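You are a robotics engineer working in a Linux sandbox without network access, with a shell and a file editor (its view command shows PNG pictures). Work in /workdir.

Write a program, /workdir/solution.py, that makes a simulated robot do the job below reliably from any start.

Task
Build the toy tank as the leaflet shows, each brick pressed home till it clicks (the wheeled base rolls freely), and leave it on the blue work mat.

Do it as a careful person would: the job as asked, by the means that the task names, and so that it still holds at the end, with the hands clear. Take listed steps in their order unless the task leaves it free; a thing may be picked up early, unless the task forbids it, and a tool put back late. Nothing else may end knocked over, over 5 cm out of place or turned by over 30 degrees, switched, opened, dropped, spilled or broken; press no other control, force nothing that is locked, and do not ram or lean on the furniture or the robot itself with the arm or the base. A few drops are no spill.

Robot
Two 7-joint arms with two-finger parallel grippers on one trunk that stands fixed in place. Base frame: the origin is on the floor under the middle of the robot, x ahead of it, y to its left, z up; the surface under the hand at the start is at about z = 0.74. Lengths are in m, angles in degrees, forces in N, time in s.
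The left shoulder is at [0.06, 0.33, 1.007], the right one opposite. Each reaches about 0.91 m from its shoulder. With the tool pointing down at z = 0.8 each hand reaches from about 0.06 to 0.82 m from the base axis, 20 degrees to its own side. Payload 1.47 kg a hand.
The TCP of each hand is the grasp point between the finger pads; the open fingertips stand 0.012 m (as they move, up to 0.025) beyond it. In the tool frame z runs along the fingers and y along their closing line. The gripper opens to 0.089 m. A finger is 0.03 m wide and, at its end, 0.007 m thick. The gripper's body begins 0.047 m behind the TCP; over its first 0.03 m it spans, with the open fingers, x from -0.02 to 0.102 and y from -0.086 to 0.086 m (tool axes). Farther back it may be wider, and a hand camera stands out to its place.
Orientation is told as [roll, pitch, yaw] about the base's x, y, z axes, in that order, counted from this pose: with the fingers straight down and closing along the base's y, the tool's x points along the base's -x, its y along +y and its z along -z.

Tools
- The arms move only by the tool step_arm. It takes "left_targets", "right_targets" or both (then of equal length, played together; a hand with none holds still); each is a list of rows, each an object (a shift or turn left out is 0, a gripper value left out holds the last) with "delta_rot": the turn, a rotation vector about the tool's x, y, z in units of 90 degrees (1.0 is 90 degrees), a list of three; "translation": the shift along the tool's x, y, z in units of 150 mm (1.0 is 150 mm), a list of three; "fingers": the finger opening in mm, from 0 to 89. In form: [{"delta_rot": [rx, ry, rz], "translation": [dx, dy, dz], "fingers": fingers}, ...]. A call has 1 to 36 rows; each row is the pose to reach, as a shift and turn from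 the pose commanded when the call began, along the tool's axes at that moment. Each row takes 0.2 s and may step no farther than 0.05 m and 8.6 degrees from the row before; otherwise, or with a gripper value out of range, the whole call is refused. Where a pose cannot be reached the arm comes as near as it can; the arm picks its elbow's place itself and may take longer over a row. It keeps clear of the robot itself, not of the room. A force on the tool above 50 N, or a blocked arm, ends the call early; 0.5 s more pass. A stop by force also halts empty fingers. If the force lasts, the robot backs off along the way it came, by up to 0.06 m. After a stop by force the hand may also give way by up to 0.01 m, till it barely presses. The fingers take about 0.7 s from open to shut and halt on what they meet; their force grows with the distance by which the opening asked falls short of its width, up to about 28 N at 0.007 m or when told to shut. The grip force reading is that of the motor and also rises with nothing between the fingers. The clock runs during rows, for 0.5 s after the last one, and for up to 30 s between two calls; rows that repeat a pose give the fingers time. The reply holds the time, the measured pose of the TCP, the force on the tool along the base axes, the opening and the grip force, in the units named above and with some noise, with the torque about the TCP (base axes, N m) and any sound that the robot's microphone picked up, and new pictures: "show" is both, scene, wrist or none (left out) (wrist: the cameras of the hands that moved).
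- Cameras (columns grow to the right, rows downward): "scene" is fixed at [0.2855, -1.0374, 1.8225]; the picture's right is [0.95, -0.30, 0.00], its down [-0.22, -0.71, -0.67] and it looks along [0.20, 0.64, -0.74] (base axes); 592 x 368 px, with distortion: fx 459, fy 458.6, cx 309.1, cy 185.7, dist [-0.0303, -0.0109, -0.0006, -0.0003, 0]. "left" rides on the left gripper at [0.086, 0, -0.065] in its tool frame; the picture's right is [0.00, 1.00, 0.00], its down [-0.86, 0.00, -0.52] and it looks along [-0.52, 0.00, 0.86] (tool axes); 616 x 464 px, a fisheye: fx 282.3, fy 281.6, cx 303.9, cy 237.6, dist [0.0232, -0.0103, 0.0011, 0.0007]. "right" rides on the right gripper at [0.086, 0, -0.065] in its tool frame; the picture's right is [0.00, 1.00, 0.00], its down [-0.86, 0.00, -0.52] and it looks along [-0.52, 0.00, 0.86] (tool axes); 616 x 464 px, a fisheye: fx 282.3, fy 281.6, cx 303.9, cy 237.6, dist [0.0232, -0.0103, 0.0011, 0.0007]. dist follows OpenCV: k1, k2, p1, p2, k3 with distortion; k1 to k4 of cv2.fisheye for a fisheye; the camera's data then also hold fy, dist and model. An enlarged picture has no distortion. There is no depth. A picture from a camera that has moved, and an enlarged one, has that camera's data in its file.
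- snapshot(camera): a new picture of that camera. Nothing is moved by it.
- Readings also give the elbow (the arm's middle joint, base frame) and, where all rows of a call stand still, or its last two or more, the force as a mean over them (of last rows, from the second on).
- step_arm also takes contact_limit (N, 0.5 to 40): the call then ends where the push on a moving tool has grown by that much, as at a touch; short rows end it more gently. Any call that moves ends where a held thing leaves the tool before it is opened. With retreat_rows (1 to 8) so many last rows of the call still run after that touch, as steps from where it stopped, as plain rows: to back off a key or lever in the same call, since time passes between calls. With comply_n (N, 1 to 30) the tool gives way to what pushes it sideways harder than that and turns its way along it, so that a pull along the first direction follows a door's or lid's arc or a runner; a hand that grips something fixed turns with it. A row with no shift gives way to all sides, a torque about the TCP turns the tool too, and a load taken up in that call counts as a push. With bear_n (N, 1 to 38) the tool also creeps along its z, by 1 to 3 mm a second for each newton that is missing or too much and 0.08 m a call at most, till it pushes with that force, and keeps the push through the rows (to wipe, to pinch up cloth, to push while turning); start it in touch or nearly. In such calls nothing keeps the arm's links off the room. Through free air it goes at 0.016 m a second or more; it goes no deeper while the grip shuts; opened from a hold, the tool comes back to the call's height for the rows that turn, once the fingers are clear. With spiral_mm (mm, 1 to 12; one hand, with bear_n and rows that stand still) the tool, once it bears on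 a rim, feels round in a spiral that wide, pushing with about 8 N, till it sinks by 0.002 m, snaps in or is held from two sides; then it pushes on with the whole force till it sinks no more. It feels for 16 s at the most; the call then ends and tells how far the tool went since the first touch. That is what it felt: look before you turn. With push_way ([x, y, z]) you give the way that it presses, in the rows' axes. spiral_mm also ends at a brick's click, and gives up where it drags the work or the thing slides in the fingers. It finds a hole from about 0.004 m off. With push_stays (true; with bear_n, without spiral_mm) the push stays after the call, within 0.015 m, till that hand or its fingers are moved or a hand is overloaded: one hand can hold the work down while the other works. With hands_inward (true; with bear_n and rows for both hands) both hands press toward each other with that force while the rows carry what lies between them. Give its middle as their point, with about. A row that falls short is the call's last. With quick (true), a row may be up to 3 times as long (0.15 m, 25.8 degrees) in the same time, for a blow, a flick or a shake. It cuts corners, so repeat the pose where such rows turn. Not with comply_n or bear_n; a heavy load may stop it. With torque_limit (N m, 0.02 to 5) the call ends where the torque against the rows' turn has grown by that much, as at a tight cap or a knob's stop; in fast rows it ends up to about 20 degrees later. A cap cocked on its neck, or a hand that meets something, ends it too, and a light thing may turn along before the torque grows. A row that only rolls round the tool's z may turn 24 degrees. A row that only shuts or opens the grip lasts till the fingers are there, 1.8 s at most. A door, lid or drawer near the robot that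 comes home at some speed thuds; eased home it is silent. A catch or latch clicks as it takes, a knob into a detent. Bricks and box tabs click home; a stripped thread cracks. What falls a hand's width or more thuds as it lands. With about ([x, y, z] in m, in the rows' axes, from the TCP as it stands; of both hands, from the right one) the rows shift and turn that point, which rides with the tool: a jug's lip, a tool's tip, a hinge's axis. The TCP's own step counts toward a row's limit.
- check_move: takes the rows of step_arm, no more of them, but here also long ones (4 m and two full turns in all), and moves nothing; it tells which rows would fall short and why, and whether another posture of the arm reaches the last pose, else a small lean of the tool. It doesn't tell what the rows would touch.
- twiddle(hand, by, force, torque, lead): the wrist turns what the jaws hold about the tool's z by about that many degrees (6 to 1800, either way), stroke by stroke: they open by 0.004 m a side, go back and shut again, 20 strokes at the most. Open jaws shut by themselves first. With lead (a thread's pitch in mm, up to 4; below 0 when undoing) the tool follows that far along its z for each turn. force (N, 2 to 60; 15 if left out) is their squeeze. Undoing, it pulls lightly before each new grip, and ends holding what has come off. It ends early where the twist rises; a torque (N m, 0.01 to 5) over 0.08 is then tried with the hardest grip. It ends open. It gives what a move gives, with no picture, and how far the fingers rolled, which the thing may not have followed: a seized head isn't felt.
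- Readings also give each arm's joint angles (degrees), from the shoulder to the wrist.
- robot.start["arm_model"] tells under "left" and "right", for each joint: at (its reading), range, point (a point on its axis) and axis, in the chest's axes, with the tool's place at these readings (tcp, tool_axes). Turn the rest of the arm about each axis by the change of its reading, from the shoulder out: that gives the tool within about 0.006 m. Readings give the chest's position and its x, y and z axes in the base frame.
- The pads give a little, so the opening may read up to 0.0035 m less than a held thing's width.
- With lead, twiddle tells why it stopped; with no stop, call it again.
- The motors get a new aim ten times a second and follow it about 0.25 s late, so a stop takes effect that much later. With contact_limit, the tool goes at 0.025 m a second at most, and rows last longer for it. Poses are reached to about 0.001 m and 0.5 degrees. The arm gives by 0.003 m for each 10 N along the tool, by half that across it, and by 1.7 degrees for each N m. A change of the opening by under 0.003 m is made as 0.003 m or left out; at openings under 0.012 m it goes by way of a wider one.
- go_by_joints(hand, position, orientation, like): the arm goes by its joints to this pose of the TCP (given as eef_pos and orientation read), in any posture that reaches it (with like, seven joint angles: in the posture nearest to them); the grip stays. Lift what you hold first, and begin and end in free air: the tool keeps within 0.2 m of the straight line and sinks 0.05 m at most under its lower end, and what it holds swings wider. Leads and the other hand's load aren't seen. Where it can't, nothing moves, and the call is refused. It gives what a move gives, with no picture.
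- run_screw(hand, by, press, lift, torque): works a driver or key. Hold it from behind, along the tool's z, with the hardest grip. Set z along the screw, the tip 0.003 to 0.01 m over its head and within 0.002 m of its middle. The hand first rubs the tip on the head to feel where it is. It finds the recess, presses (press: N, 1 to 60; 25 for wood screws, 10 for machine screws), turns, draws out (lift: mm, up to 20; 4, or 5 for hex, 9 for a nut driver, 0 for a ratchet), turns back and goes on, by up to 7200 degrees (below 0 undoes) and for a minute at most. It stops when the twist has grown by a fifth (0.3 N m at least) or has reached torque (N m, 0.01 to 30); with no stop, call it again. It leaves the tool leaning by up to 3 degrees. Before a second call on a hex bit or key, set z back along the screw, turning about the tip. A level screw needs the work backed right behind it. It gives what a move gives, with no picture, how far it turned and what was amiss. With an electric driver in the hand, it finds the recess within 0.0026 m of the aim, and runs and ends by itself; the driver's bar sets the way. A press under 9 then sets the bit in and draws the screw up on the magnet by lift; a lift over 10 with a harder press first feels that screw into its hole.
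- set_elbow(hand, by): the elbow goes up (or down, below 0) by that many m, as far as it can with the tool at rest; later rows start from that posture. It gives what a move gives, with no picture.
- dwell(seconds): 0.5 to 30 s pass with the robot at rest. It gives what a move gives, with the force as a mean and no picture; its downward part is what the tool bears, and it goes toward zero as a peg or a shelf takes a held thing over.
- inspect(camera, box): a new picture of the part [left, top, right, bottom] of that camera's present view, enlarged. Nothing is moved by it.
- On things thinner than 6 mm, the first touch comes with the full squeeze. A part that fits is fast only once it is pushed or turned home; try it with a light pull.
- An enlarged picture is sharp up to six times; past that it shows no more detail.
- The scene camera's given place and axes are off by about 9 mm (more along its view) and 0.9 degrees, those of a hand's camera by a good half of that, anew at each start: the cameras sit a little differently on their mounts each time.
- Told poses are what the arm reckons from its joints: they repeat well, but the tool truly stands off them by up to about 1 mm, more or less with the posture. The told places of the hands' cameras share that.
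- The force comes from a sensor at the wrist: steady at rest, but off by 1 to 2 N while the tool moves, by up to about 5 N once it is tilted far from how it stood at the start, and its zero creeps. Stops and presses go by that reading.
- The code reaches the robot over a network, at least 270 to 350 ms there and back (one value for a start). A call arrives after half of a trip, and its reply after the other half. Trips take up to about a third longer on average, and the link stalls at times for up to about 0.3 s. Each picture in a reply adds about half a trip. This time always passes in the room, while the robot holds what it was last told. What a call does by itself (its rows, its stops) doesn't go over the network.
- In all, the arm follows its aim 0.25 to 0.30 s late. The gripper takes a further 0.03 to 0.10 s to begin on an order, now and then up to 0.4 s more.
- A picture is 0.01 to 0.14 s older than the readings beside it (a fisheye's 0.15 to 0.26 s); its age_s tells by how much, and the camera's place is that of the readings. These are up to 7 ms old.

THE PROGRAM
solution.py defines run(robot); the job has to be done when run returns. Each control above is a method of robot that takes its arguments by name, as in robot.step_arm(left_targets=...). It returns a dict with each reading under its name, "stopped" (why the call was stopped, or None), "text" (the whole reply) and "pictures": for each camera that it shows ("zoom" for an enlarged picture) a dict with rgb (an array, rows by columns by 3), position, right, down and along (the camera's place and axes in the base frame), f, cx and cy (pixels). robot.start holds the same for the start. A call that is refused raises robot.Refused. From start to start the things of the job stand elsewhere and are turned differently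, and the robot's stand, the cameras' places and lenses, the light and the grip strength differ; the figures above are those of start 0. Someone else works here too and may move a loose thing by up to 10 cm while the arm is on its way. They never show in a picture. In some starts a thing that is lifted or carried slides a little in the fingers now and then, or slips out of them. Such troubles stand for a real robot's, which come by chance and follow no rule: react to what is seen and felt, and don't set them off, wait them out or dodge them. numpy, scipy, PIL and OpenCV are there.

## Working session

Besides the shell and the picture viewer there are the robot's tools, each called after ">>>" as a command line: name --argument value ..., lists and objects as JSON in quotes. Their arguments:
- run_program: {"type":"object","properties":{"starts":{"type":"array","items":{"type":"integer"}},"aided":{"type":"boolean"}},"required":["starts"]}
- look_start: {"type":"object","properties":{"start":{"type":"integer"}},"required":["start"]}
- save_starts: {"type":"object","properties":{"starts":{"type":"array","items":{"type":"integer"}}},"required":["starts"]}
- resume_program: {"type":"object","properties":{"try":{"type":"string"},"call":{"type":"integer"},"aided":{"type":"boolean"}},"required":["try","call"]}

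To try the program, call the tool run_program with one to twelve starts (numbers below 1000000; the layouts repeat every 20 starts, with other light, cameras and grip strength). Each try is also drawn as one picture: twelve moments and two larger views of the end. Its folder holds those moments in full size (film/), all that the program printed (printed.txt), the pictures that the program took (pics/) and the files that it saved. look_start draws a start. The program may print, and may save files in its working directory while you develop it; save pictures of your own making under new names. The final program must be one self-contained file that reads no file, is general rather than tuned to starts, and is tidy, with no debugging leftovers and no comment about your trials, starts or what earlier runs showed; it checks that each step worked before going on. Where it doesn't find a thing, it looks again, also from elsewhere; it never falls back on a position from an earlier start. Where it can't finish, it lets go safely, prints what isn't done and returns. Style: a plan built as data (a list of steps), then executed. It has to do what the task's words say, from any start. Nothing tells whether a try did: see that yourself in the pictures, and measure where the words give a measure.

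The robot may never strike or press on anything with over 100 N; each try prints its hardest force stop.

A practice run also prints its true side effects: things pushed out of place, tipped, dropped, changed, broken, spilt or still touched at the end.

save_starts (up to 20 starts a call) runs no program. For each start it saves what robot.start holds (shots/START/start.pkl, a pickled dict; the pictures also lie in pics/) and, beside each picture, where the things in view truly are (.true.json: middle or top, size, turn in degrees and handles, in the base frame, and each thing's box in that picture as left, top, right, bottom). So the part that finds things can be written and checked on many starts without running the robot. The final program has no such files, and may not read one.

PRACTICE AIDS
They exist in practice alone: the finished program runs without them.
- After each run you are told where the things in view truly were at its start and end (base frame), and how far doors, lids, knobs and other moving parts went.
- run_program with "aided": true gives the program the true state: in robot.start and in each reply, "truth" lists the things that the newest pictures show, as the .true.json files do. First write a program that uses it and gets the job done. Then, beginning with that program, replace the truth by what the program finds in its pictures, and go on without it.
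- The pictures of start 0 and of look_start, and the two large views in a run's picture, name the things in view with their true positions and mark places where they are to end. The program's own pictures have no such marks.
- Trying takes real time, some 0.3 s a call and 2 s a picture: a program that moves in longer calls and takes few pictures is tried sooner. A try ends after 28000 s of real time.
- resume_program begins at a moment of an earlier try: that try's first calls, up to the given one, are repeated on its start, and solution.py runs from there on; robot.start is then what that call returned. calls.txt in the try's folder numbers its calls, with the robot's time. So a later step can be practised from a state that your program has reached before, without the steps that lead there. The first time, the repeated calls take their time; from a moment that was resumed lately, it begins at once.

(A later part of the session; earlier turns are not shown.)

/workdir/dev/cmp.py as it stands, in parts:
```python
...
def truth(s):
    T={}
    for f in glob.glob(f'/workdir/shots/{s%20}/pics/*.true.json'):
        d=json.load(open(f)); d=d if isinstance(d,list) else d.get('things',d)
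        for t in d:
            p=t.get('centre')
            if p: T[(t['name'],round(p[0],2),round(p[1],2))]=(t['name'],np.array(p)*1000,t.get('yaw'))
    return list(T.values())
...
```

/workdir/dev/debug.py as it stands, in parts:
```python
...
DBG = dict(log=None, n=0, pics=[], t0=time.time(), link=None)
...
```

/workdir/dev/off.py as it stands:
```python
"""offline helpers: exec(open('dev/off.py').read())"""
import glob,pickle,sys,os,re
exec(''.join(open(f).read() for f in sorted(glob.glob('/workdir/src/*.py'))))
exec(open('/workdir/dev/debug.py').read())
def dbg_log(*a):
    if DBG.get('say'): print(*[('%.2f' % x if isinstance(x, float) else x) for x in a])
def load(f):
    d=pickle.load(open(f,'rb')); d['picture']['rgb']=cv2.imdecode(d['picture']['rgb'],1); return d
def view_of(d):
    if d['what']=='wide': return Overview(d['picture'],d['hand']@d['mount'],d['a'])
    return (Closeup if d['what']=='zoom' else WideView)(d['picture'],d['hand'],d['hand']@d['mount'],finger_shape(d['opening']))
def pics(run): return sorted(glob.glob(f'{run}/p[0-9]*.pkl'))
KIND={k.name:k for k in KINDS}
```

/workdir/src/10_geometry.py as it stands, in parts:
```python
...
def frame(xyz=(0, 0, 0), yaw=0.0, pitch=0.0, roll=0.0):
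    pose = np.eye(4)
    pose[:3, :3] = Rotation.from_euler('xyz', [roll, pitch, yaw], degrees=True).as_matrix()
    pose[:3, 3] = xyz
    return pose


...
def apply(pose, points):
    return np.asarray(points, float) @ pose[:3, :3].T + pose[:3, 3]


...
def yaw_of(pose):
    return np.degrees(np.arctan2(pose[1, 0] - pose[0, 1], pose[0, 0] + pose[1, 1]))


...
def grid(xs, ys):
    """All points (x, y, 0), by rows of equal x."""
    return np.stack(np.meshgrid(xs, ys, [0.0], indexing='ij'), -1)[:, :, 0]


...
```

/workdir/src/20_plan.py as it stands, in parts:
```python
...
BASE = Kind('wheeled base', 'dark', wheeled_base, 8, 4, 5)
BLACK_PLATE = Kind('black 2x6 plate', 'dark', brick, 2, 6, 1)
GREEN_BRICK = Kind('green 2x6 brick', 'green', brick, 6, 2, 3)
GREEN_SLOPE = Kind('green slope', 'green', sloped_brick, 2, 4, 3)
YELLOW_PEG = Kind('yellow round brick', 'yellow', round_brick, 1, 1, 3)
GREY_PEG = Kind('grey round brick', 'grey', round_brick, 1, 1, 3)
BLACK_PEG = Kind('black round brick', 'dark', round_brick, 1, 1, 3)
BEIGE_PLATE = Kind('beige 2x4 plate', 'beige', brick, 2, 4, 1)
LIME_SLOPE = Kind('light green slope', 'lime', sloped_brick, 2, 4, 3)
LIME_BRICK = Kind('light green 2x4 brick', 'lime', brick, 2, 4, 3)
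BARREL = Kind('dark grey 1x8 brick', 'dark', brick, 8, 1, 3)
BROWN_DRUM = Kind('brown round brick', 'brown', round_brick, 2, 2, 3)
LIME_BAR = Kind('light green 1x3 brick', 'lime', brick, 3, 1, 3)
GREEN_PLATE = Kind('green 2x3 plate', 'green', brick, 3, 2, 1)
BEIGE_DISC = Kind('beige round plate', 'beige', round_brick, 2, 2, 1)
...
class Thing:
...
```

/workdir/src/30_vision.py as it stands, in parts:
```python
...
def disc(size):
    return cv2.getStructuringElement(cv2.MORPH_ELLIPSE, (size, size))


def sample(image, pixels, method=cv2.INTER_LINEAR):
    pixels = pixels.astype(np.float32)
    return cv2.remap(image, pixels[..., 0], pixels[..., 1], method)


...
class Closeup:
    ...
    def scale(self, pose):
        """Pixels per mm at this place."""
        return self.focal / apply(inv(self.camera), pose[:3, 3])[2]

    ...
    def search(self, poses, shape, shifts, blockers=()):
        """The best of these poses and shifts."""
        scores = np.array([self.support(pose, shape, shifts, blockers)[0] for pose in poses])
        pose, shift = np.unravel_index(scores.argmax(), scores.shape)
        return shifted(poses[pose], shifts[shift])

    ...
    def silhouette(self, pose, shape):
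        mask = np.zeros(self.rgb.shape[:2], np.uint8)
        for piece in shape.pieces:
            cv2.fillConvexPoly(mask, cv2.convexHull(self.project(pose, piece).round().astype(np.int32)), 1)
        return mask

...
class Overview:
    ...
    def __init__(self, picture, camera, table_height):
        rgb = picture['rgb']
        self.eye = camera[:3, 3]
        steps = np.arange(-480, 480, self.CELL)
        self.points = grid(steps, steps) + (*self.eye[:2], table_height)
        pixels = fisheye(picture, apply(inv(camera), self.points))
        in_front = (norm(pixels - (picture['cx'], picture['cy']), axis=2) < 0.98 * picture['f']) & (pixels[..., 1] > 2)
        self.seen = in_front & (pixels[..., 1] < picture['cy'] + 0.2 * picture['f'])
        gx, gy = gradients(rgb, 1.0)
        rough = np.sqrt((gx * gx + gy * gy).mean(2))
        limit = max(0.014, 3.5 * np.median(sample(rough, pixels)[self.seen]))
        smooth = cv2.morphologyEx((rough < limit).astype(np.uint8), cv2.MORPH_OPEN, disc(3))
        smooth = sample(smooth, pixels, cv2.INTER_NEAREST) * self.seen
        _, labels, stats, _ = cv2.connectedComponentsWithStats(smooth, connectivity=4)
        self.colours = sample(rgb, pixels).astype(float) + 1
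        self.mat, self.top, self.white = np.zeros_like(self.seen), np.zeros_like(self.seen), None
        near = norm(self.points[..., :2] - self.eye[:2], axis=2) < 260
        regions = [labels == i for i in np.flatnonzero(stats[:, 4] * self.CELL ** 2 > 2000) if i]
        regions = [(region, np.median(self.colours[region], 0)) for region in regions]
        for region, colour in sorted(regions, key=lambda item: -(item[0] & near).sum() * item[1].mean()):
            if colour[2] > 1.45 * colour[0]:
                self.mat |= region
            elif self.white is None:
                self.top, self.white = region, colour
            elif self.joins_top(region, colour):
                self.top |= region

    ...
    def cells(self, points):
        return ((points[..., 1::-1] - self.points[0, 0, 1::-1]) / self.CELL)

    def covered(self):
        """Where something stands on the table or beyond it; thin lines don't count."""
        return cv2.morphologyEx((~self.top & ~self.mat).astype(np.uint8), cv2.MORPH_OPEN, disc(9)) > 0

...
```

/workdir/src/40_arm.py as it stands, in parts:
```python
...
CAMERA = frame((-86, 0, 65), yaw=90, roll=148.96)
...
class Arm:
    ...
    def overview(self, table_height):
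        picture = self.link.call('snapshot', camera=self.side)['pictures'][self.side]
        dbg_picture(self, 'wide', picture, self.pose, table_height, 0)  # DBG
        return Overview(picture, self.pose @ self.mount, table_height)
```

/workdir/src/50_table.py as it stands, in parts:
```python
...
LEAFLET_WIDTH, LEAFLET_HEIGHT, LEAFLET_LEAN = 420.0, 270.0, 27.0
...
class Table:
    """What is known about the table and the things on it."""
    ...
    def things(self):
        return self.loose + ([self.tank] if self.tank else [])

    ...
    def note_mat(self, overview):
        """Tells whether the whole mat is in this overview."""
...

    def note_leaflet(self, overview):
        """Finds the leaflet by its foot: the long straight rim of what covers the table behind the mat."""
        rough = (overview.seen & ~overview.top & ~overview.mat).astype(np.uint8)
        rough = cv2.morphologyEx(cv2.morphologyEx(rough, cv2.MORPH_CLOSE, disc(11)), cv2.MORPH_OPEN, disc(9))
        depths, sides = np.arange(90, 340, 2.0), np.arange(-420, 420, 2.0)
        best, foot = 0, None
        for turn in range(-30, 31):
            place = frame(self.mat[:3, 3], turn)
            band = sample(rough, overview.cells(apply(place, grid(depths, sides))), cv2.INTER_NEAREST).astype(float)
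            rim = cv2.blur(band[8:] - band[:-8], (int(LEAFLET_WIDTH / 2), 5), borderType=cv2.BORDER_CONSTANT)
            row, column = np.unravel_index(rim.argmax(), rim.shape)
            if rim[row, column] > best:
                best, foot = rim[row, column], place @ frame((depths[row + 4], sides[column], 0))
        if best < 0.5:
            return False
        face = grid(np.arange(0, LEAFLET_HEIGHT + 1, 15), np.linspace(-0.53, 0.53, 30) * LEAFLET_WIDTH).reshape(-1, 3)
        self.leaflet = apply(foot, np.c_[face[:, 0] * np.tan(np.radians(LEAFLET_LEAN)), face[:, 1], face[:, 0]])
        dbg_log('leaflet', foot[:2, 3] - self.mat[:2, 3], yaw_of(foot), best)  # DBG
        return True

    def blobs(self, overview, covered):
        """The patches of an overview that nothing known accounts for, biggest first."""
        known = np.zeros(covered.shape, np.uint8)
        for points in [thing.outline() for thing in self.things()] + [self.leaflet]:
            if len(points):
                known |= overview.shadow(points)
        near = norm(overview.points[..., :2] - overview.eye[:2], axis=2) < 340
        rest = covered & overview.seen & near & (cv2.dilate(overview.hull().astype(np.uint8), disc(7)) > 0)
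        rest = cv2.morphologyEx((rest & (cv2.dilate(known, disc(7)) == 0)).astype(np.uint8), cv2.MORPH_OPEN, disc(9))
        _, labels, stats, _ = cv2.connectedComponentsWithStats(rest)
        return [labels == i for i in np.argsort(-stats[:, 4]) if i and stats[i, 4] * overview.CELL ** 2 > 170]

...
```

View /tmp/m.png

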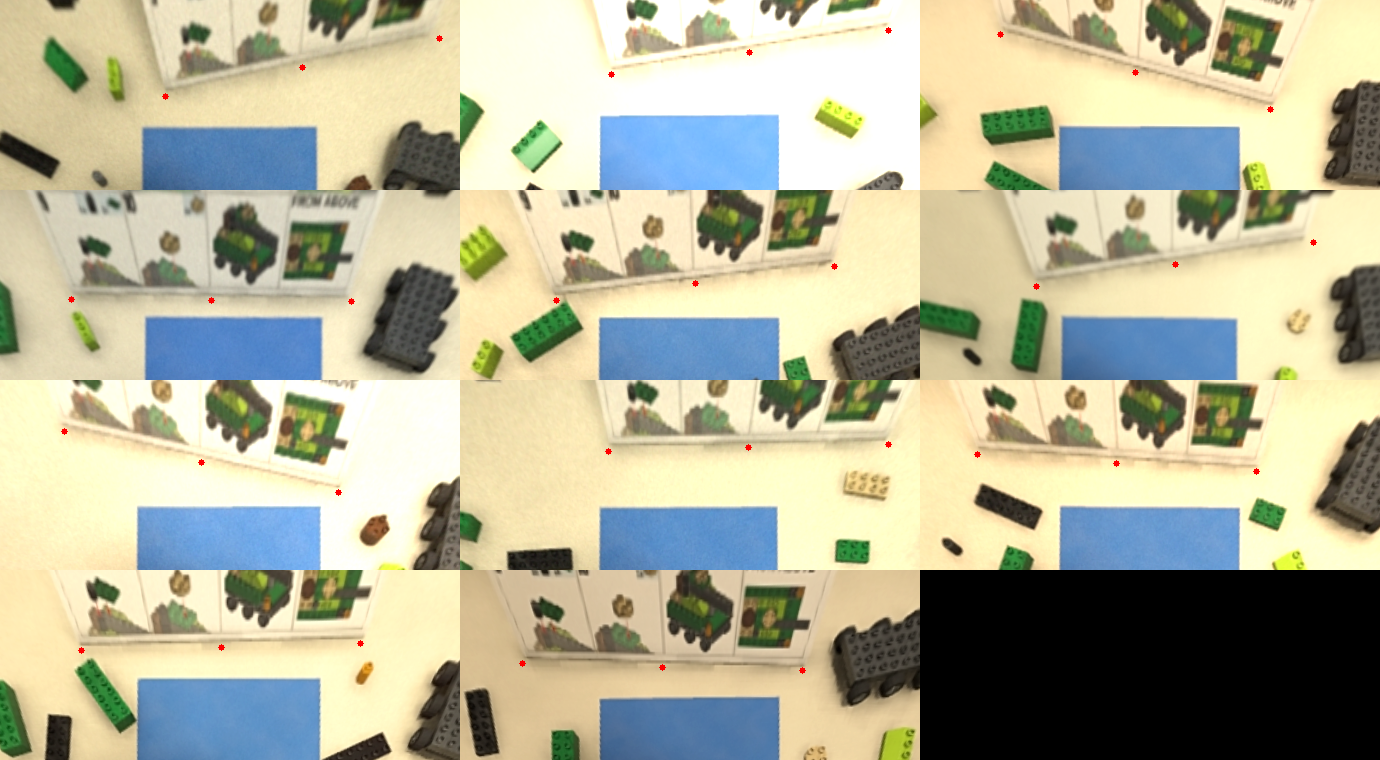

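```bash
cd /workdir && python - <<'E'
p='src/50_table.py'; s=open(p).read()
i=s.index('    def note_leaflet'); j=s.index('    def blobs')
s=s[:i]+'''    def note_leaflet(self, overview):
        """Finds the leaflet by the long dark line along its foot, behind the mat."""
        light = np.log(overview.colours.mean(2)).astype(np.float32)
        depths, sides = np.arange(95, 330, 1.5), np.arange(-420, 420, 3.0)
        best, foot = 0.45, None
        for turn in np.arange(-30, 30.1, 0.5):
            place = frame(self.mat[:3, 3], turn)
            band = sample(light, overview.cells(apply(place, grid(depths, sides))))
            dark = np.clip((np.minimum(band[:-8], band[8:]) - band[4:-4]) / 0.08, 0, 1)
            merit = cv2.blur(dark, (int(LEAFLET_WIDTH / 3), 1), borderType=cv2.BORDER_CONSTANT) - depths[4:-4, None] / 2000
            row, column = np.unravel_index(merit.argmax(), merit.shape)
            if merit[row, column] > best:
                best, foot = merit[row, column], place @ frame((depths[row + 4] - 7, sides[column], 0))
        if foot is None:
            return False
        face = grid(np.arange(0, LEAFLET_HEIGHT + 1, 15), np.linspace(-0.53, 0.53, 30) * LEAFLET_WIDTH).reshape(-1, 3)
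        self.leaflet = apply(foot, np.c_[face[:, 0] * np.tan(np.radians(LEAFLET_LEAN)), face[:, 1], face[:, 0]])
        dbg_log('leaflet', foot[:2, 3] - self.mat[:2, 3], yaw_of(foot), best)  # DBG
        return True

'''+s[j:]
open(p,'w').write(s)
p='src/30_vision.py'; s=open(p).read()
s=s.replace('''        limit = max(0.014, 3.5 * np.median(sample(rough, pixels)[self.seen]))
''','''        self.rough = sample(rough, pixels)
        limit = max(0.014, 3.5 * np.median(self.rough[self.seen]))
''')
open(p,'w').write(s)
E
cat > /tmp/a.py <<'E'
exec(open('/workdir/dev/off.py').read())
real=[];false=[]
for r in sorted(glob.glob('runs/020_start*'))+['runs/019_start1','runs/019_start10','runs/019_start6','runs/019_start3']:
    st=pickle.load(open(r+'/things.pkl','rb')); L=st['loose'] if isinstance(st,dict) else st
    os_=sorted(glob.glob(r+'/o*.jpg')); t=Table()
    ov=view_of(load(r+'/p'+os_[0][-7:-4]+'.pkl')); t.note_mat(ov); t.note_leaflet(ov)
    ws=[d for d in map(load,pics(r)) if d['what']=='wide' and np.abs(d['mount']-CAMERA).max()>0]
    for d in ws:
        ov=view_of(d); cov=ov.covered()
        for known,out in (([],real),([Thing(KIND[n],p) for n,p in L],false)):
            t.loose=known
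            for b in t.blobs(ov,cov):
                c=ov.points[b].mean(0); near=min(L,key=lambda l:norm(l[1][:2,3]-c[:2]))
                if known or norm(near[1][:2,3]-c[:2])<25:
                    out.append((round(np.percentile(ov.rough[b],85),3),round(np.percentile(ov.rough[cv2.erode(b.astype(np.uint8),disc(5))>0],70),3),int(b.sum()*2.25),near[0],int(norm(near[1][:2,3]-c[:2])),r[-8:]))
for x in sorted(real,key=lambda x:x[1])[:14]: print(x)
print()
for x in sorted(false,key=lambda x:x[1]): print(x)
E
python /tmp/a.py | sed 's/np.float32//g'
```

```text
((0.032), (0.027), 3901, 'beige 2x4 plate', 0, '9_start1')
((0.039), (0.031), 3064, 'beige 2x4 plate', 2, '_start10')
((0.05), (0.038), 3147, 'beige 2x4 plate', 0, '9_start3')
((0.051), (0.04), 1064, 'beige 2x4 plate', 19, '0_start0')
((0.053), (0.045), 3633, 'light green 2x4 brick', 4, '0_start7')
((0.06), (0.045), 1120, 'beige round plate', 1, '9_start1')
((0.058), (0.048), 411, 'beige 2x4 plate', 21, '0_start0')
((0.071), (0.048), 5800, 'green 2x6 brick', 1, '_start10')
((0.074), (0.052), 2866, 'beige 2x4 plate', 1, '0_start0')
((0.068), (0.053), 1365, 'beige round plate', 0, '0_start0')
((0.072), (0.054), 3307, 'beige 2x4 plate', 1, '9_start6')
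((0.127), (0.055), 15576, 'wheeled base', 3, '0_start0')
((0.088), (0.055), 4068, 'green slope', 1, '_start10')
((0.071), (0.055), 4945, 'green 2x6 brick', 4, '9_start6')

((0.093), (0.008), 3215, 'black 2x6 plate', 57, '0_start9')
((0.018), (0.016), 213, 'wheeled base', 76, '_start10')
((0.019), (0.018), 558, 'light green 2x4 brick', 92, '0_start0')
((0.022), (0.019), 193, 'green 2x6 brick', 35, '0_start0')
((0.021), (0.019), 335, 'green 2x6 brick', 39, '9_start6')
((0.027), (0.02), 308, 'light green 2x4 brick', 30, '0_start0')
((0.022), (0.02), 544, 'wheeled base', 77, '0_start9')
((0.022), (0.021), 906, 'green 2x6 brick', 30, '0_start7')
((0.115), (0.024), 513, 'light green 2x4 brick', 32, '0_start9')
((0.027), (0.024), 202, 'light green 1x3 brick', 23, '9_start6')
((0.031), (0.027), 949, 'green 2x6 brick', 52, '0_start0')
((0.026), (0.027), 186, 'wheeled base', 72, '_start10')
((0.041), (0.04), 315, 'light green 2x4 brick', 159, '0_start9')
((0.128), (0.106), 1570, 'light green 2x4 brick', 57, '0_start9')
((0.14), (0.125), 650, 'light green 1x3 brick', 37, '9_start1')
((0.168), (0.127), 1563, 'beige 2x4 plate', 54, '_start10')
((0.255), (0.138), 1534, 'beige 2x4 plate', 53, '0_start0')
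((0.144), (0.144), 261, 'green slope', 30, '_start10')
((0.161), (0.147), 771, 'light green 1x3 brick', 40, '_start10')
((0.277), (0.148), 1242, 'beige 2x4 plate', 54, '_start10')
((0.291), (0.171), 1210, 'beige 2x4 plate', 52, '9_start6')
((0.198), (0.184), 436, 'light green 1x3 brick', 31, '9_start6')
((0.294), (0.206), 1390, 'beige 2x4 plate', 53, '0_start7')
((0.342), (0.333), 175, 'beige round plate', 172, '0_start0')
```

```bash
cd /workdir && cat > dev/colours.py <<'E'
exec(open('/workdir/dev/off.py').read())
sys.path.insert(0,'dev'); from cmp import truth
NAME={'dark grey wheeled base':BASE,'black two-by-six building plate':BLACK_PLATE,'green two-by-six brick':GREEN_BRICK,'yellow round brick':YELLOW_PEG,'green two-by-four sloped brick':GREEN_SLOPE,'beige two-by-four building plate':BEIGE_PLATE,'grey round brick':GREY_PEG,'light green two-by-four sloped brick':LIME_SLOPE,'light green two-by-four brick':LIME_BRICK,'brown round brick':BROWN_DRUM,'dark grey one-by-eight brick':BARREL}
out=[]
for r in sys.argv[1:]:
    s=int(re.search(r'start(\d+)',r).group(1)); T=truth(s)
    ds={int(f[-7:-4]):f for f in pics(r)}
    for l in open(r+'/log.txt'):
        m=re.search(r"found (\d+) \('(.*?)', array\(\[(.*?)\]\), np.float64\((.*?)\)",l)
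        if not m: continue
        n=int(m[1]); k=KIND[m[2]]; p=np.array([float(x) for x in m[3].split(',')]); pose=frame(p,float(m[4]))
        d=load(ds[n])
        if np.abs(d['mount']-CAMERA).max()==0: continue
        w=next(x for x in (load(ds[i]) for i in range(n,0,-1)) if x['what']=='wide')
        t=min(T,key=lambda t:norm(t[1][:2]-p[:2])); e=norm(t[1][:2]-p[:2])
        if e<4 and NAME[t[0]].model==k.model: k=NAME[t[0]]
        elif e>30 and k.peg: k=BLACK_PEG
        elif e>30 and k in (LIME_BAR,GREEN_PLATE,BEIGE_DISC): pass
        else: continue
        key=(r,w['t'])
        if DBG.get('key')!=key: DBG['key']=key; ov=view_of(w)
        v=view_of(d); mask=v.silhouette(pose,k.shape)
        px=v.smooth[cv2.erode(mask, disc(2 * int(v.scale(pose)) + 1)) > 0]
        ring=v.smooth[(cv2.dilate(mask,disc(int(30*v.scale(pose))|1))>0)&(cv2.dilate(mask,disc(int(14*v.scale(pose))|1))==0)]
        x,y,ww,hh=cv2.boundingRect(mask)
        out.append(dict(kind=k.name,run=r,n=n,px=px[::3],white=ov.white,ring=ring[::9],crop=cv2.resize(v.rgb[y:y+hh,x:x+ww],(64,64))))
pickle.dump(out,open('/tmp/col.pkl','wb')); print(len(out))
E
python dev/colours.py runs/020_start* runs/019_start{1,3,4,5,6,7,8,10} runs/018_start2
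cat > /tmp/b.py <<'E'
import pickle,numpy as np,cv2
D=pickle.load(open('/tmp/col.pkl','rb'))
np.set_printoptions(precision=3,suppress=True,linewidth=200)
rows=[]
for k in sorted({d['kind'] for d in D}):
    F=[]
    for d in D:
        if d['kind']!=k: continue
        L=(d['px']/d['white'])**2.2*(0.68,0.58,0.38)
        m=L.mean(1); lo=L[m<=np.percentile(m,50)].mean(0); 
        r,g,b=L.mean(0)
        F.append([r-g,(r+g)/2-b,np.percentile(m,25),*(lo/lo.sum())[:2],lo.mean()])
    F=np.array(F); print('%-24s'%k,len(F),F.min(0),F.max(0))
    c=[d['crop'] for d in D if d['kind']==k][:24]; rows.append(np.hstack(c+[c[0]*0]*(24-len(c))))
cv2.imwrite('/tmp/m.png',np.vstack(rows)[...,::-1])
E
python /tmp/b.py
```

```text
199
beige 2x4 plate          12 [0.057 0.104 0.089 0.5   0.322 0.085] [0.18  0.259 0.195 0.557 0.354 0.186]
beige round plate        12 [0.001 0.003 0.008 0.381 0.317 0.007] [0.152 0.248 0.16  0.564 0.355 0.181]
black 2x6 plate          23 [-0.     0.002  0.002  0.334  0.32   0.002] [0.011 0.022 0.056 0.537 0.375 0.061]
black round brick        19 [0.002 0.004 0.002 0.379 0.339 0.003] [0.008 0.019 0.02  0.474 0.359 0.019]
brown round brick        12 [0.02  0.017 0.012 0.543 0.258 0.011] [0.054 0.053 0.044 0.645 0.3   0.041]
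dark grey 1x8 brick      12 [0.002 0.006 0.011 0.374 0.329 0.011] [0.019 0.03  0.042 0.457 0.358 0.04 ]
green 2x3 plate          12 [-0.133  0.013  0.008  0.072  0.713  0.008] [-0.028  0.054  0.039  0.141  0.834  0.042]
green 2x6 brick          17 [-0.16   0.019  0.011  0.051  0.656  0.01 ] [-0.035  0.07   0.098  0.172  0.846  0.096]
green slope              8 [-0.136  0.016  0.013  0.069  0.674  0.012] [-0.033  0.06   0.065  0.177  0.843  0.059]
grey round brick         9 [-0.     0.016  0.04   0.348  0.341  0.039] [0.014 0.03  0.127 0.429 0.363 0.119]
light green 1x3 brick    10 [-0.134  0.166  0.069  0.381  0.484  0.069] [-0.028  0.324  0.198  0.451  0.581  0.2  ]
light green 2x4 brick    9 [-0.134  0.178  0.086  0.381  0.541  0.088] [-0.079  0.333  0.26   0.4    0.595  0.24 ]
light green slope        11 [-0.159  0.117  0.063  0.381  0.55   0.062] [-0.032  0.43   0.221  0.418  0.589  0.214]
wheeled base             11 [0.002 0.004 0.008 0.363 0.322 0.009] [0.009 0.012 0.023 0.415 0.349 0.029]
yellow round brick       22 [0.072 0.082 0.039 0.618 0.249 0.037] [0.265 0.348 0.177 0.732 0.307 0.182]
```

View /tmp/m.png

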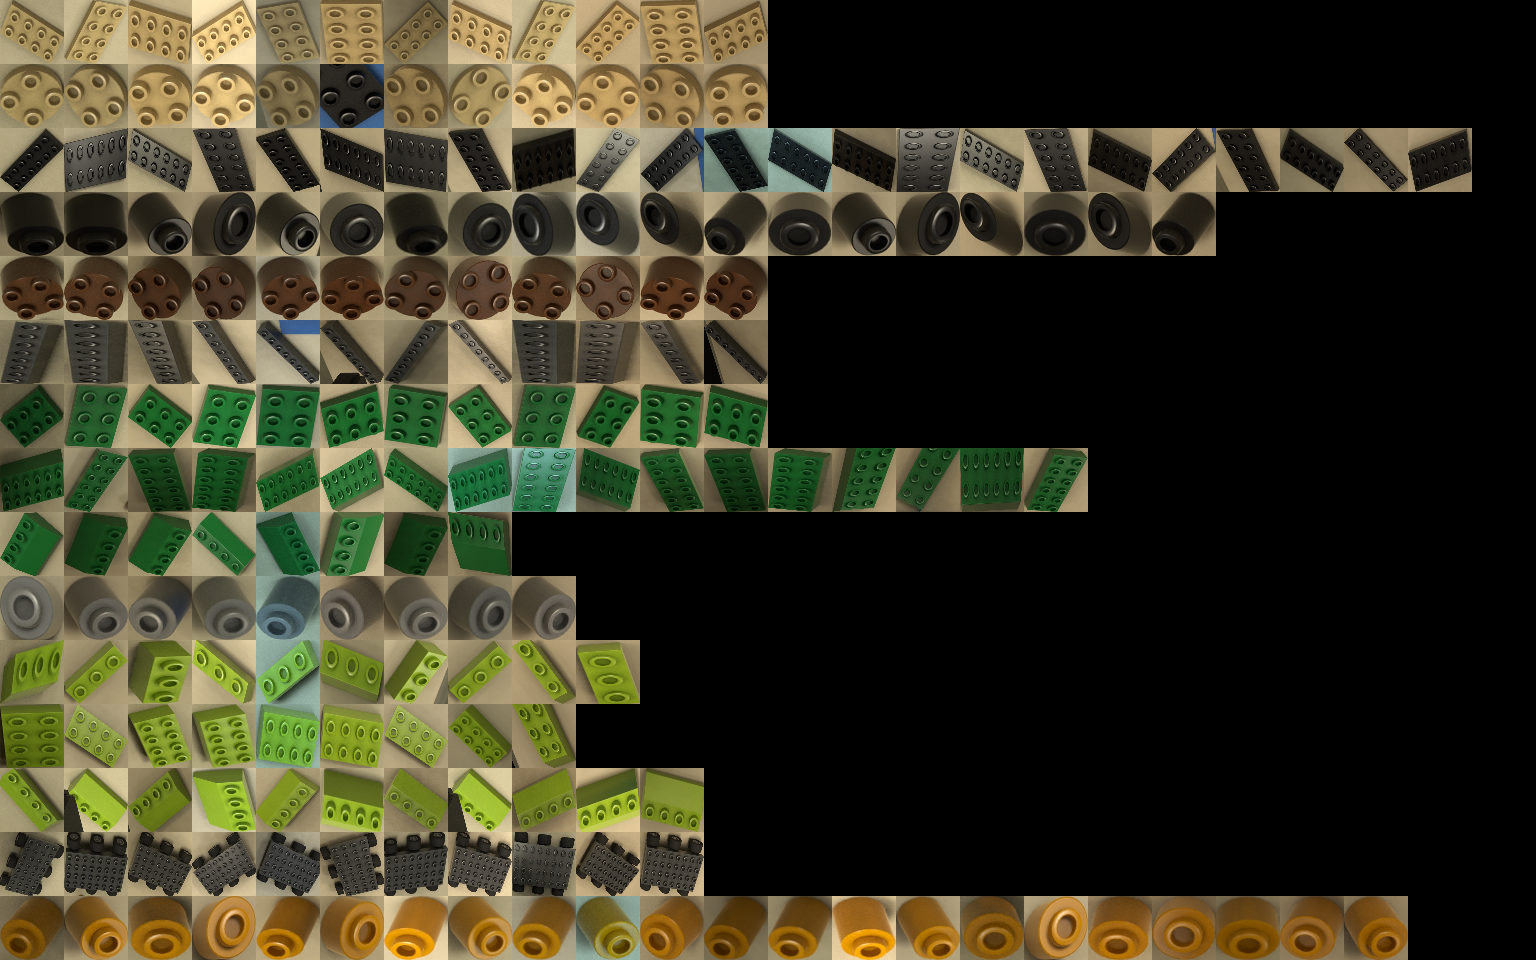

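```bash
cd /workdir && cat > /tmp/b.py <<'E'
import pickle,numpy as np,cv2
D=pickle.load(open('/tmp/col.pkl','rb'))
np.set_printoptions(precision=3,suppress=True,linewidth=200)
for k in sorted({d['kind'] for d in D}):
    F=[]
    for d in D:
        if d['kind']!=k: continue
        L=(d['px']/d['white'])**2.2*(0.68,0.58,0.38)
        m=L.mean(1); lo=L[m<=np.percentile(m,50)].mean(0)+0.002
        loc=np.percentile((d['ring']/d['white']).max(1),80)**2.2
        F.append([*(lo/lo.sum())[:2],np.percentile(m,3),np.percentile(m,10),np.percentile(m,10)/loc,loc])
    F=np.array(F); print('%-24s'%k,len(F),F.min(0),F.max(0))
E
python /tmp/b.py
```

```text
beige 2x4 plate          12 [0.499 0.322 0.041 0.053 0.106 0.422] [0.554 0.353 0.086 0.128 0.136 0.997]
beige round plate        12 [0.37  0.318 0.    0.    0.001 0.412] [0.56  0.354 0.089 0.113 0.138 1.039]
black 2x6 plate          23 [0.334 0.325 0.    0.    0.    0.466] [0.426 0.358 0.02  0.035 0.031 1.109]
black round brick        19 [0.372 0.338 0.    0.001 0.002 0.406] [0.422 0.354 0.002 0.014 0.011 1.277]
brown round brick        12 [0.534 0.27  0.002 0.006 0.01  0.315] [0.612 0.301 0.006 0.02  0.033 1.181]
dark grey 1x8 brick      12 [0.37  0.329 0.003 0.009 0.017 0.372] [0.447 0.355 0.014 0.03  0.054 1.087]
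green 2x3 plate          12 [0.101 0.684 0.002 0.004 0.011 0.315] [0.155 0.754 0.009 0.02  0.025 1.093]
green 2x6 brick          17 [0.068 0.65  0.003 0.006 0.014 0.333] [0.187 0.811 0.05  0.075 0.066 1.128]
green slope              8 [0.078 0.663 0.005 0.01  0.028 0.366] [0.182 0.778 0.028 0.058 0.068 0.913]
grey round brick         9 [0.347 0.341 0.019 0.032 0.054 0.504] [0.424 0.362 0.055 0.084 0.11  0.968]
light green 1x3 brick    10 [0.381 0.481 0.04  0.049 0.079 0.504] [0.449 0.576 0.094 0.139 0.148 0.944]
light green 2x4 brick    9 [0.38  0.539 0.043 0.063 0.099 0.575] [0.399 0.59  0.129 0.178 0.198 0.953]
light green slope        11 [0.379 0.544 0.018 0.049 0.052 0.345] [0.416 0.584 0.094 0.122 0.21  1.452]
wheeled base             11 [0.361 0.324 0.002 0.003 0.007 0.479] [0.406 0.346 0.005 0.01  0.011 0.925]
yellow round brick       22 [0.615 0.251 0.02  0.033 0.068 0.344] [0.725 0.307 0.079 0.118 0.163 1.15 ]
```

```bash
cd /workdir && for r in 013 014 015; do echo == $r; sed -n '/^def run/,$p' runs/${r}_start0/solution.py | cut -c1-220 | head -42; cut -c1-200 runs/${r}_start0/printed.txt | head -42; done
```

```text
== 013
def run(robot):
    a=Arm(robot,'right',M0); PL=brick(6,2,1); B=base()
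    TB=frame((597.5,-352.77,740.2),-107.75); Hp=nudge(np.array([1.81,0.02,-28.12,0.04,-0.1,0.38]))
    goal=TB@frame((0,0,32),-90)
    def off(): return params(inv(goal)@a.pose()@Hp)
    rs=np.random.RandomState(1)
    for k in range(30):
        dy=np.linspace(-1.5,1.5,15)[k%15]; dx=0.3
        g=goal@frame((dx,dy,0))
        a.go(up(g,8)@inv(Hp),up(g,5.3)@inv(Hp),hold=2)
        v=a.look(goal[:3,3]+[0,0,10],70); F=(v.hand,fingers_shape(a.width()))
        Th,g1,sd=fit(v,PL,v.hand@Hp,2,(0,),[F],(9,9,.05,1,1,2)); Hp=inv(v.hand)@Th
        TB[2,3]=740.15
        TB,g2,sd=fit(v,B,TB,3,(0,),[F,(Th,PL)],(9,9,.05,.01,.01,3))
        goal=level(TB)@frame((0,0,32),-90); o0=off()
        a.go(up(a.aim,-3.5),hold=2); o1=off(); f1=a.force()
        c=a.aim
        a.go(*[c@frame((d,0,0)) for d in (.5,1,1.5,1,.5,0,-.5,-1,-1.5,-1,-.5,0,.5)],hold=2); o2=off(); f2=a.force()
        print(k,o0[[0,1,2,5]],o1[:3],f1[2],o2[:3],f2[2],params(Hp)[:3])
        a.go(up(a.aim,6))
0 [-0.48 -1.68  5.14  0.18] [-0.88 -1.89  4.04] 2.8 [-0.69 -1.83  4.04] 2.6 [  1.82   0.01 -28.12]
1 [-0.06 -1.26  5.44  0.3 ] [-0.76 -1.69  4.14] 3.1 [-0.65 -1.53  4.13] 3.0 [  1.79  -0.05 -28.12]
2 [-0.01 -1.4   5.34  0.19] [-0.58 -1.58  4.04] 3.1 [-1.14 -0.81  4.14] 3.1 [  1.79  -0.01 -28.12]
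3 [-0.33 -1.05  5.73  0.17] [-0.94 -1.45  4.03] 4.8 [-1.38 -1.7   4.23] 3.2 [  1.79   0.01 -28.12]
4 [-0.54 -0.17  5.54  0.11] [-0.89 -0.39  4.14] 2.7 [-0.96 -0.51  4.14] 2.8 [  1.82   0.01 -28.12]
5 [-0.49 -0.08  5.73  0.13] [-0.75 -0.27  3.93] 3.2 [-0.82 -0.18  3.93] 2.8 [  1.8    0.01 -28.12]
6 [-0.53 -0.01  5.54  0.06] [-0.95 -0.35  4.24] 2.6 [-1.03 -0.26  4.23] 2.8 [  1.79   0.03 -28.12]
7 [-0.25 -0.18  5.44  0.1 ] [-0.7  -0.75  3.94] 3.8 [-1.01 -0.74  3.94] 2.9 [  1.77  -0.02 -28.12]
8 [-0.29  0.27  5.74  0.2 ] [-0.77 -0.2   4.04] 3.2 [-0.73 -0.48  4.04] 3.2 [  1.77   0.01 -28.12]
9 [-0.39  0.75  5.44  0.09] [-0.06  0.53  3.24] 2.7 [0.1  1.   3.14] 2.6 [  1.79   0.   -28.12]
10 [-1.3   2.19  6.13 -0.04] [-1.43  1.94  3.03] 1.8 [-1.24  2.5   3.13] 2.4 [  1.81   0.03 -28.12]
11 [-1.41  2.31  6.13 -0.06] [-1.63  2.02  3.03] 1.9 [-1.25  2.46  3.03] 3.3 [  1.82   0.01 -28.12]
12 [-0.78  1.8   5.13 -0.18] [-0.81  1.58  3.03] 1.2 [-0.31  1.32  2.93] 3.2 [  1.81   0.05 -28.12]
13 [-0.87  1.92  5.23 -0.05] [-1.14  1.43  2.93] 1.7 [-0.88  1.61  2.93] 3.0 [  1.79   0.01 -28.12]
14 [-0.82  2.    5.33 -0.09] [-0.65  1.96  2.83] 1.4 [-0.05  1.5   2.73] 1.8 [  1.76   0.06 -28.12]
15 [-0.78 -0.39  5.23 -0.  ] [-1.22 -0.82  2.63] 2.7 [-0.47 -1.22  2.83] 2.2 [  1.79   0.05 -28.12]
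16 [-0.96 -0.74  5.14  0.02] [-1.18 -0.7   2.64] 1.3 [-1.19 -0.16  2.63] 2.4 [  1.77   0.01 -28.12]
17 [-1.17  1.59  5.43 -0.02] [-1.33  1.75  2.63] 1.0 [-0.71  1.1   2.83] 2.3 [  1.78   0.01 -28.12]
18 [-1.7  -0.87  4.94  0.03] [-1.16 -0.91  2.54] 1.1 [-0.97 -0.85  2.54] 3.5 [  1.78   0.02 -28.12]
19 [-1.02 -0.33  5.13  0.07] [-0.88 -0.62  2.64] 1.0 [ 0.17 -0.61  2.74] 3.0 [  1.78  -0.   -28.12]
20 [-1.09  2.17  5.13 -0.13] [-1.36  1.89  2.63] 0.7 [-1.15  2.05  2.63] 1.6 [  1.78   0.   -28.12]
21 [-1.32  1.83  5.23  0.01] [-1.06  2.01  2.63] 0.2 [-0.99  2.14  2.63] 2.7 [  1.78  -0.05 -28.12]
22 [-1.32  1.94  5.03 -0.06] [-1.32  1.94  2.63] 0.5 [-1.65  1.86  2.73] 1.7 [  1.68  -0.01 -28.12]
23 [ 0.15  0.87  6.23 -0.39] [0.2  0.87 2.84] -0.9 [0.18 0.78 2.93] -1.3 [  1.79   0.01 -28.12]
24 [-1.96  2.07  6.43  0.03] [-1.81  1.91  3.03] -0.9 [-1.62  2.16  2.74] -1.3 [  1.8   -0.03 -28.12]
25 [-1.52  1.91  6.33 -0.02] [-1.58  2.1   2.93] -0.8 [-0.63  2.07  3.13] -1.4 [  1.78   0.03 -28.12]
26 [-1.75  2.62  6.63 -0.04] [-1.82  2.5   2.73] -1.2 [-1.39  2.61  2.54] 0.0 [  1.7   -0.   -28.12]
27 [-1.57  2.24  5.43 -0.02] [-1.78  2.06  2.63] 1.2 [-1.11  2.26  2.63] -0.6 [  1.72  -0.02 -28.12]
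28 [-1.26  2.24  5.63 -0.08] [-1.38  2.31  2.63] -0.4 [-0.93  2.55  2.63] -0.6 [  1.74   0.02 -28.12]
29 [-1.18  2.35  5.33 -0.06] [-1.32  2.61  2.73] 0.5 [-0.47  2.23  2.53] -0.1 [  1.7   -0.01 -28.12]
== 014
def run(robot):
    a=Arm(robot,'right',M0); PL=brick(6,2,1); B=base()
    TB=frame((597.5,-352.77,740.2),-107.75); Hp=nudge(np.array([1.81,0.02,-28.12,0.04,-0.1,0.38]))
    goal=TB@frame((0,0,32),-90)
    def off(): return params(inv(goal)@a.pose()@Hp)
    def see():
        nonlocal TB,goal
        v=a.look(goal[:3,3]+[0,0,10],70); F=(v.hand,fingers_shape(a.width())); Th=v.hand@Hp
        TB[2,3]=740.15
        TB,g2,sd=fit(v,B,TB,3,(0,),[F,(Th,PL)],(9,9,.05,.01,.01,3))
        old=goal; goal=level(TB)@frame((0,0,32),-90); print('  base moved',params(inv(old)@goal)[[0,1,5]])
    for dy in (-1.2,-0.8,-0.5,-0.2,0.1):
        see()
        g=goal@frame((-0.5,dy,0))
        a.go(up(g,8)@inv(Hp),up(g,5.3)@inv(Hp),hold=2)
        a.go(up(a.aim,-3.5),hold=2); s=''
        for i in range(9):
            o=off(); s+=' (%.2f %.2f %.2f |%.1f %.1f)'%(*o[:3],(goal[:3,:3].T@a.force())[0],a.force()[2])
            if o[2]<3.3: print(dy,s); return
            a.go(a.aim@frame((.45,0,0)),hold=1)
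        print(dy,s)
        a.go(up(a.aim,6),hold=1)
  base moved [ 0.3 -0.1  0. ]
-1.2  (-1.76 -1.77 4.32 |0.6 2.7) (-1.73 -1.86 4.32 |-0.2 2.5) (-0.88 -1.91 4.12 |-0.5 2.8) (-0.75 -1.97 4.12 |-0.6 2.5) (-0.02 -1.32 4.12 |-0.4 3.0) (-0.08 -1.44 4.12 |-0.3 3.1) (0.58 -1.54 4.12 |-0.
  base moved [-0.12 -0.24  0.01]
-0.8  (-1.51 -1.27 4.22 |-0.1 2.5) (-1.48 -1.37 4.22 |-0.6 2.8) (-0.59 -1.51 4.22 |-0.7 3.2) (-0.50 -1.48 4.22 |-1.0 2.5) (0.18 -0.63 4.12 |-0.3 3.1) (0.18 -0.63 4.12 |-0.5 3.1) (0.93 -0.70 4.02 |-0.8
  base moved [ 0.08  0.11 -0.03]
-0.5  (-0.76 -1.33 4.12 |0.9 3.1) (-0.76 -1.33 4.12 |0.9 2.9) (-0.73 -0.79 4.12 |-0.6 2.8) (0.22 -0.80 4.12 |-1.0 2.8) (0.32 -0.77 4.12 |-0.9 2.8) (0.76 -0.52 4.22 |-1.0 2.6) (0.76 -0.52 4.22 |-1.0 3.
  base moved [-0.02 -0.1   0.03]
-0.2  (-1.05 -0.60 4.22 |-0.2 3.3) (-1.05 -0.60 4.22 |-0.3 3.0) (-1.05 -0.60 4.22 |-0.4 3.1) (-0.07 -0.70 4.02 |-0.7 3.0) (-0.07 -0.70 4.02 |-1.1 2.9) (0.75 -0.65 4.32 |-1.0 2.9) (0.78 -0.74 4.32 |-1.
  base moved [-0.2  -0.3  -0.02]
0.1  (-0.62 -0.87 4.13 |1.5 3.3) (-0.64 0.18 4.13 |-0.4 3.0) (-0.64 -0.14 4.13 |-0.2 2.9) (-0.06 -0.15 4.13 |-0.9 3.0) (-0.06 -0.15 4.13 |-0.9 2.9) (-0.06 -0.15 4.13 |-0.7 2.8) (0.89 -0.16 3.93 |-0.8 
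== 015
def run(robot):
    a=Arm(robot,'right',M0); PL=brick(6,2,1); B=base()
    TB=frame((597,-353.4,740.2),-107.75); Hp=nudge(np.array([1.81,0.02,-28.12,0.04,-0.1,0.38]))
    goal=TB@frame((0,0,32),-90)
    def off(): return params(inv(goal)@a.pose()@Hp)
    def see():
        nonlocal TB,goal,Hp
        v=a.look(goal[:3,3]+[0,0,10],70); F=(v.hand,fingers_shape(a.width()))
        Th,g1,sd=fit(v,PL,v.hand@Hp,2,(0,),[F],(9,9,.05,1,1,2)); Hp=inv(v.hand)@Th
        TB[2,3]=740.15
        TB,g2,sd=fit(v,B,TB,3,(0,),[F,(Th,PL)],(9,9,.05,.01,.01,3))
        old=goal; goal=level(TB)@frame((0,0,32),-90); print('  base moved',params(inv(old)@goal)[[0,1,5]],params(Hp))
    for dy in (-1.2,-0.9,-0.6,-0.3,0,0.3):
        see()
        g=goal@frame((-0.5,dy,0))
        a.go(up(g,8)@inv(Hp),up(g,5.3)@inv(Hp),hold=2)
        a.go(up(a.aim,-3.5),hold=2); s=''
        for i in range(9):
            o=off(); s+=' (%.2f %.2f %.2f)'%(*o[:3],)
            if o[2]<3.3: print(dy,s); a.go(a.aim,hold=2); see(); print(off()); return
            a.go(a.aim@frame((.45,0,0)),hold=1)
        print(dy,s)
        a.go(up(a.aim,6),hold=1)
  base moved [ 0.03 -0.02 -0.33] [  1.76  -0.16 -28.12   0.1    0.15   0.11]
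-1.2  (-1.18 -1.53 4.34) (-1.18 -1.53 4.34) (-1.24 -1.66 4.34) (-0.48 -1.73 4.14) (-0.39 -1.69 4.14) (0.47 -1.73 4.14) (0.47 -1.73 4.14) (1.07 -1.64 4.14) (2.14 -1.71 4.14)
  base moved [ 0.21 -0.91 -0.02] [  1.8   -0.17 -28.12   0.15   0.17  -0.06]
-0.9  (-1.13 -0.98 4.04) (-1.13 -0.98 4.04) (-1.13 -0.98 4.04) (-0.69 -1.05 4.24) (-0.69 -1.05 4.24) (0.20 -1.18 4.14) (0.20 -1.18 4.14) (1.18 -1.28 4.14) (1.18 -1.28 4.14)
  base moved [ 0.2  -0.37 -0.  ] [  1.79  -0.19 -28.12   0.21   0.15  -0.06]
-0.6  (-1.38 -0.97 4.02) (-1.38 -0.97 4.02) (-1.45 -1.10 4.02) (-0.74 -1.17 4.22) (-0.74 -1.17 4.22) (-0.07 -0.32 3.92) (-0.07 -0.32 3.92) (0.78 -0.35 4.12) (0.78 -0.35 4.12)
  base moved [-0.36  0.6   0.02] [  1.81  -0.14 -28.12   0.19   0.22  -0.09]
-0.3  (-1.58 -0.45 3.92) (-1.55 -0.55 3.92) (-1.55 -0.55 3.92) (-0.05 -0.46 3.22)
  base moved [-0.08 -0.5   0.09] [  1.76  -0.23 -28.13   0.25   0.19  -0.04]
[-0.01 -0.05  3.23 -0.05  0.29  0.05]
```

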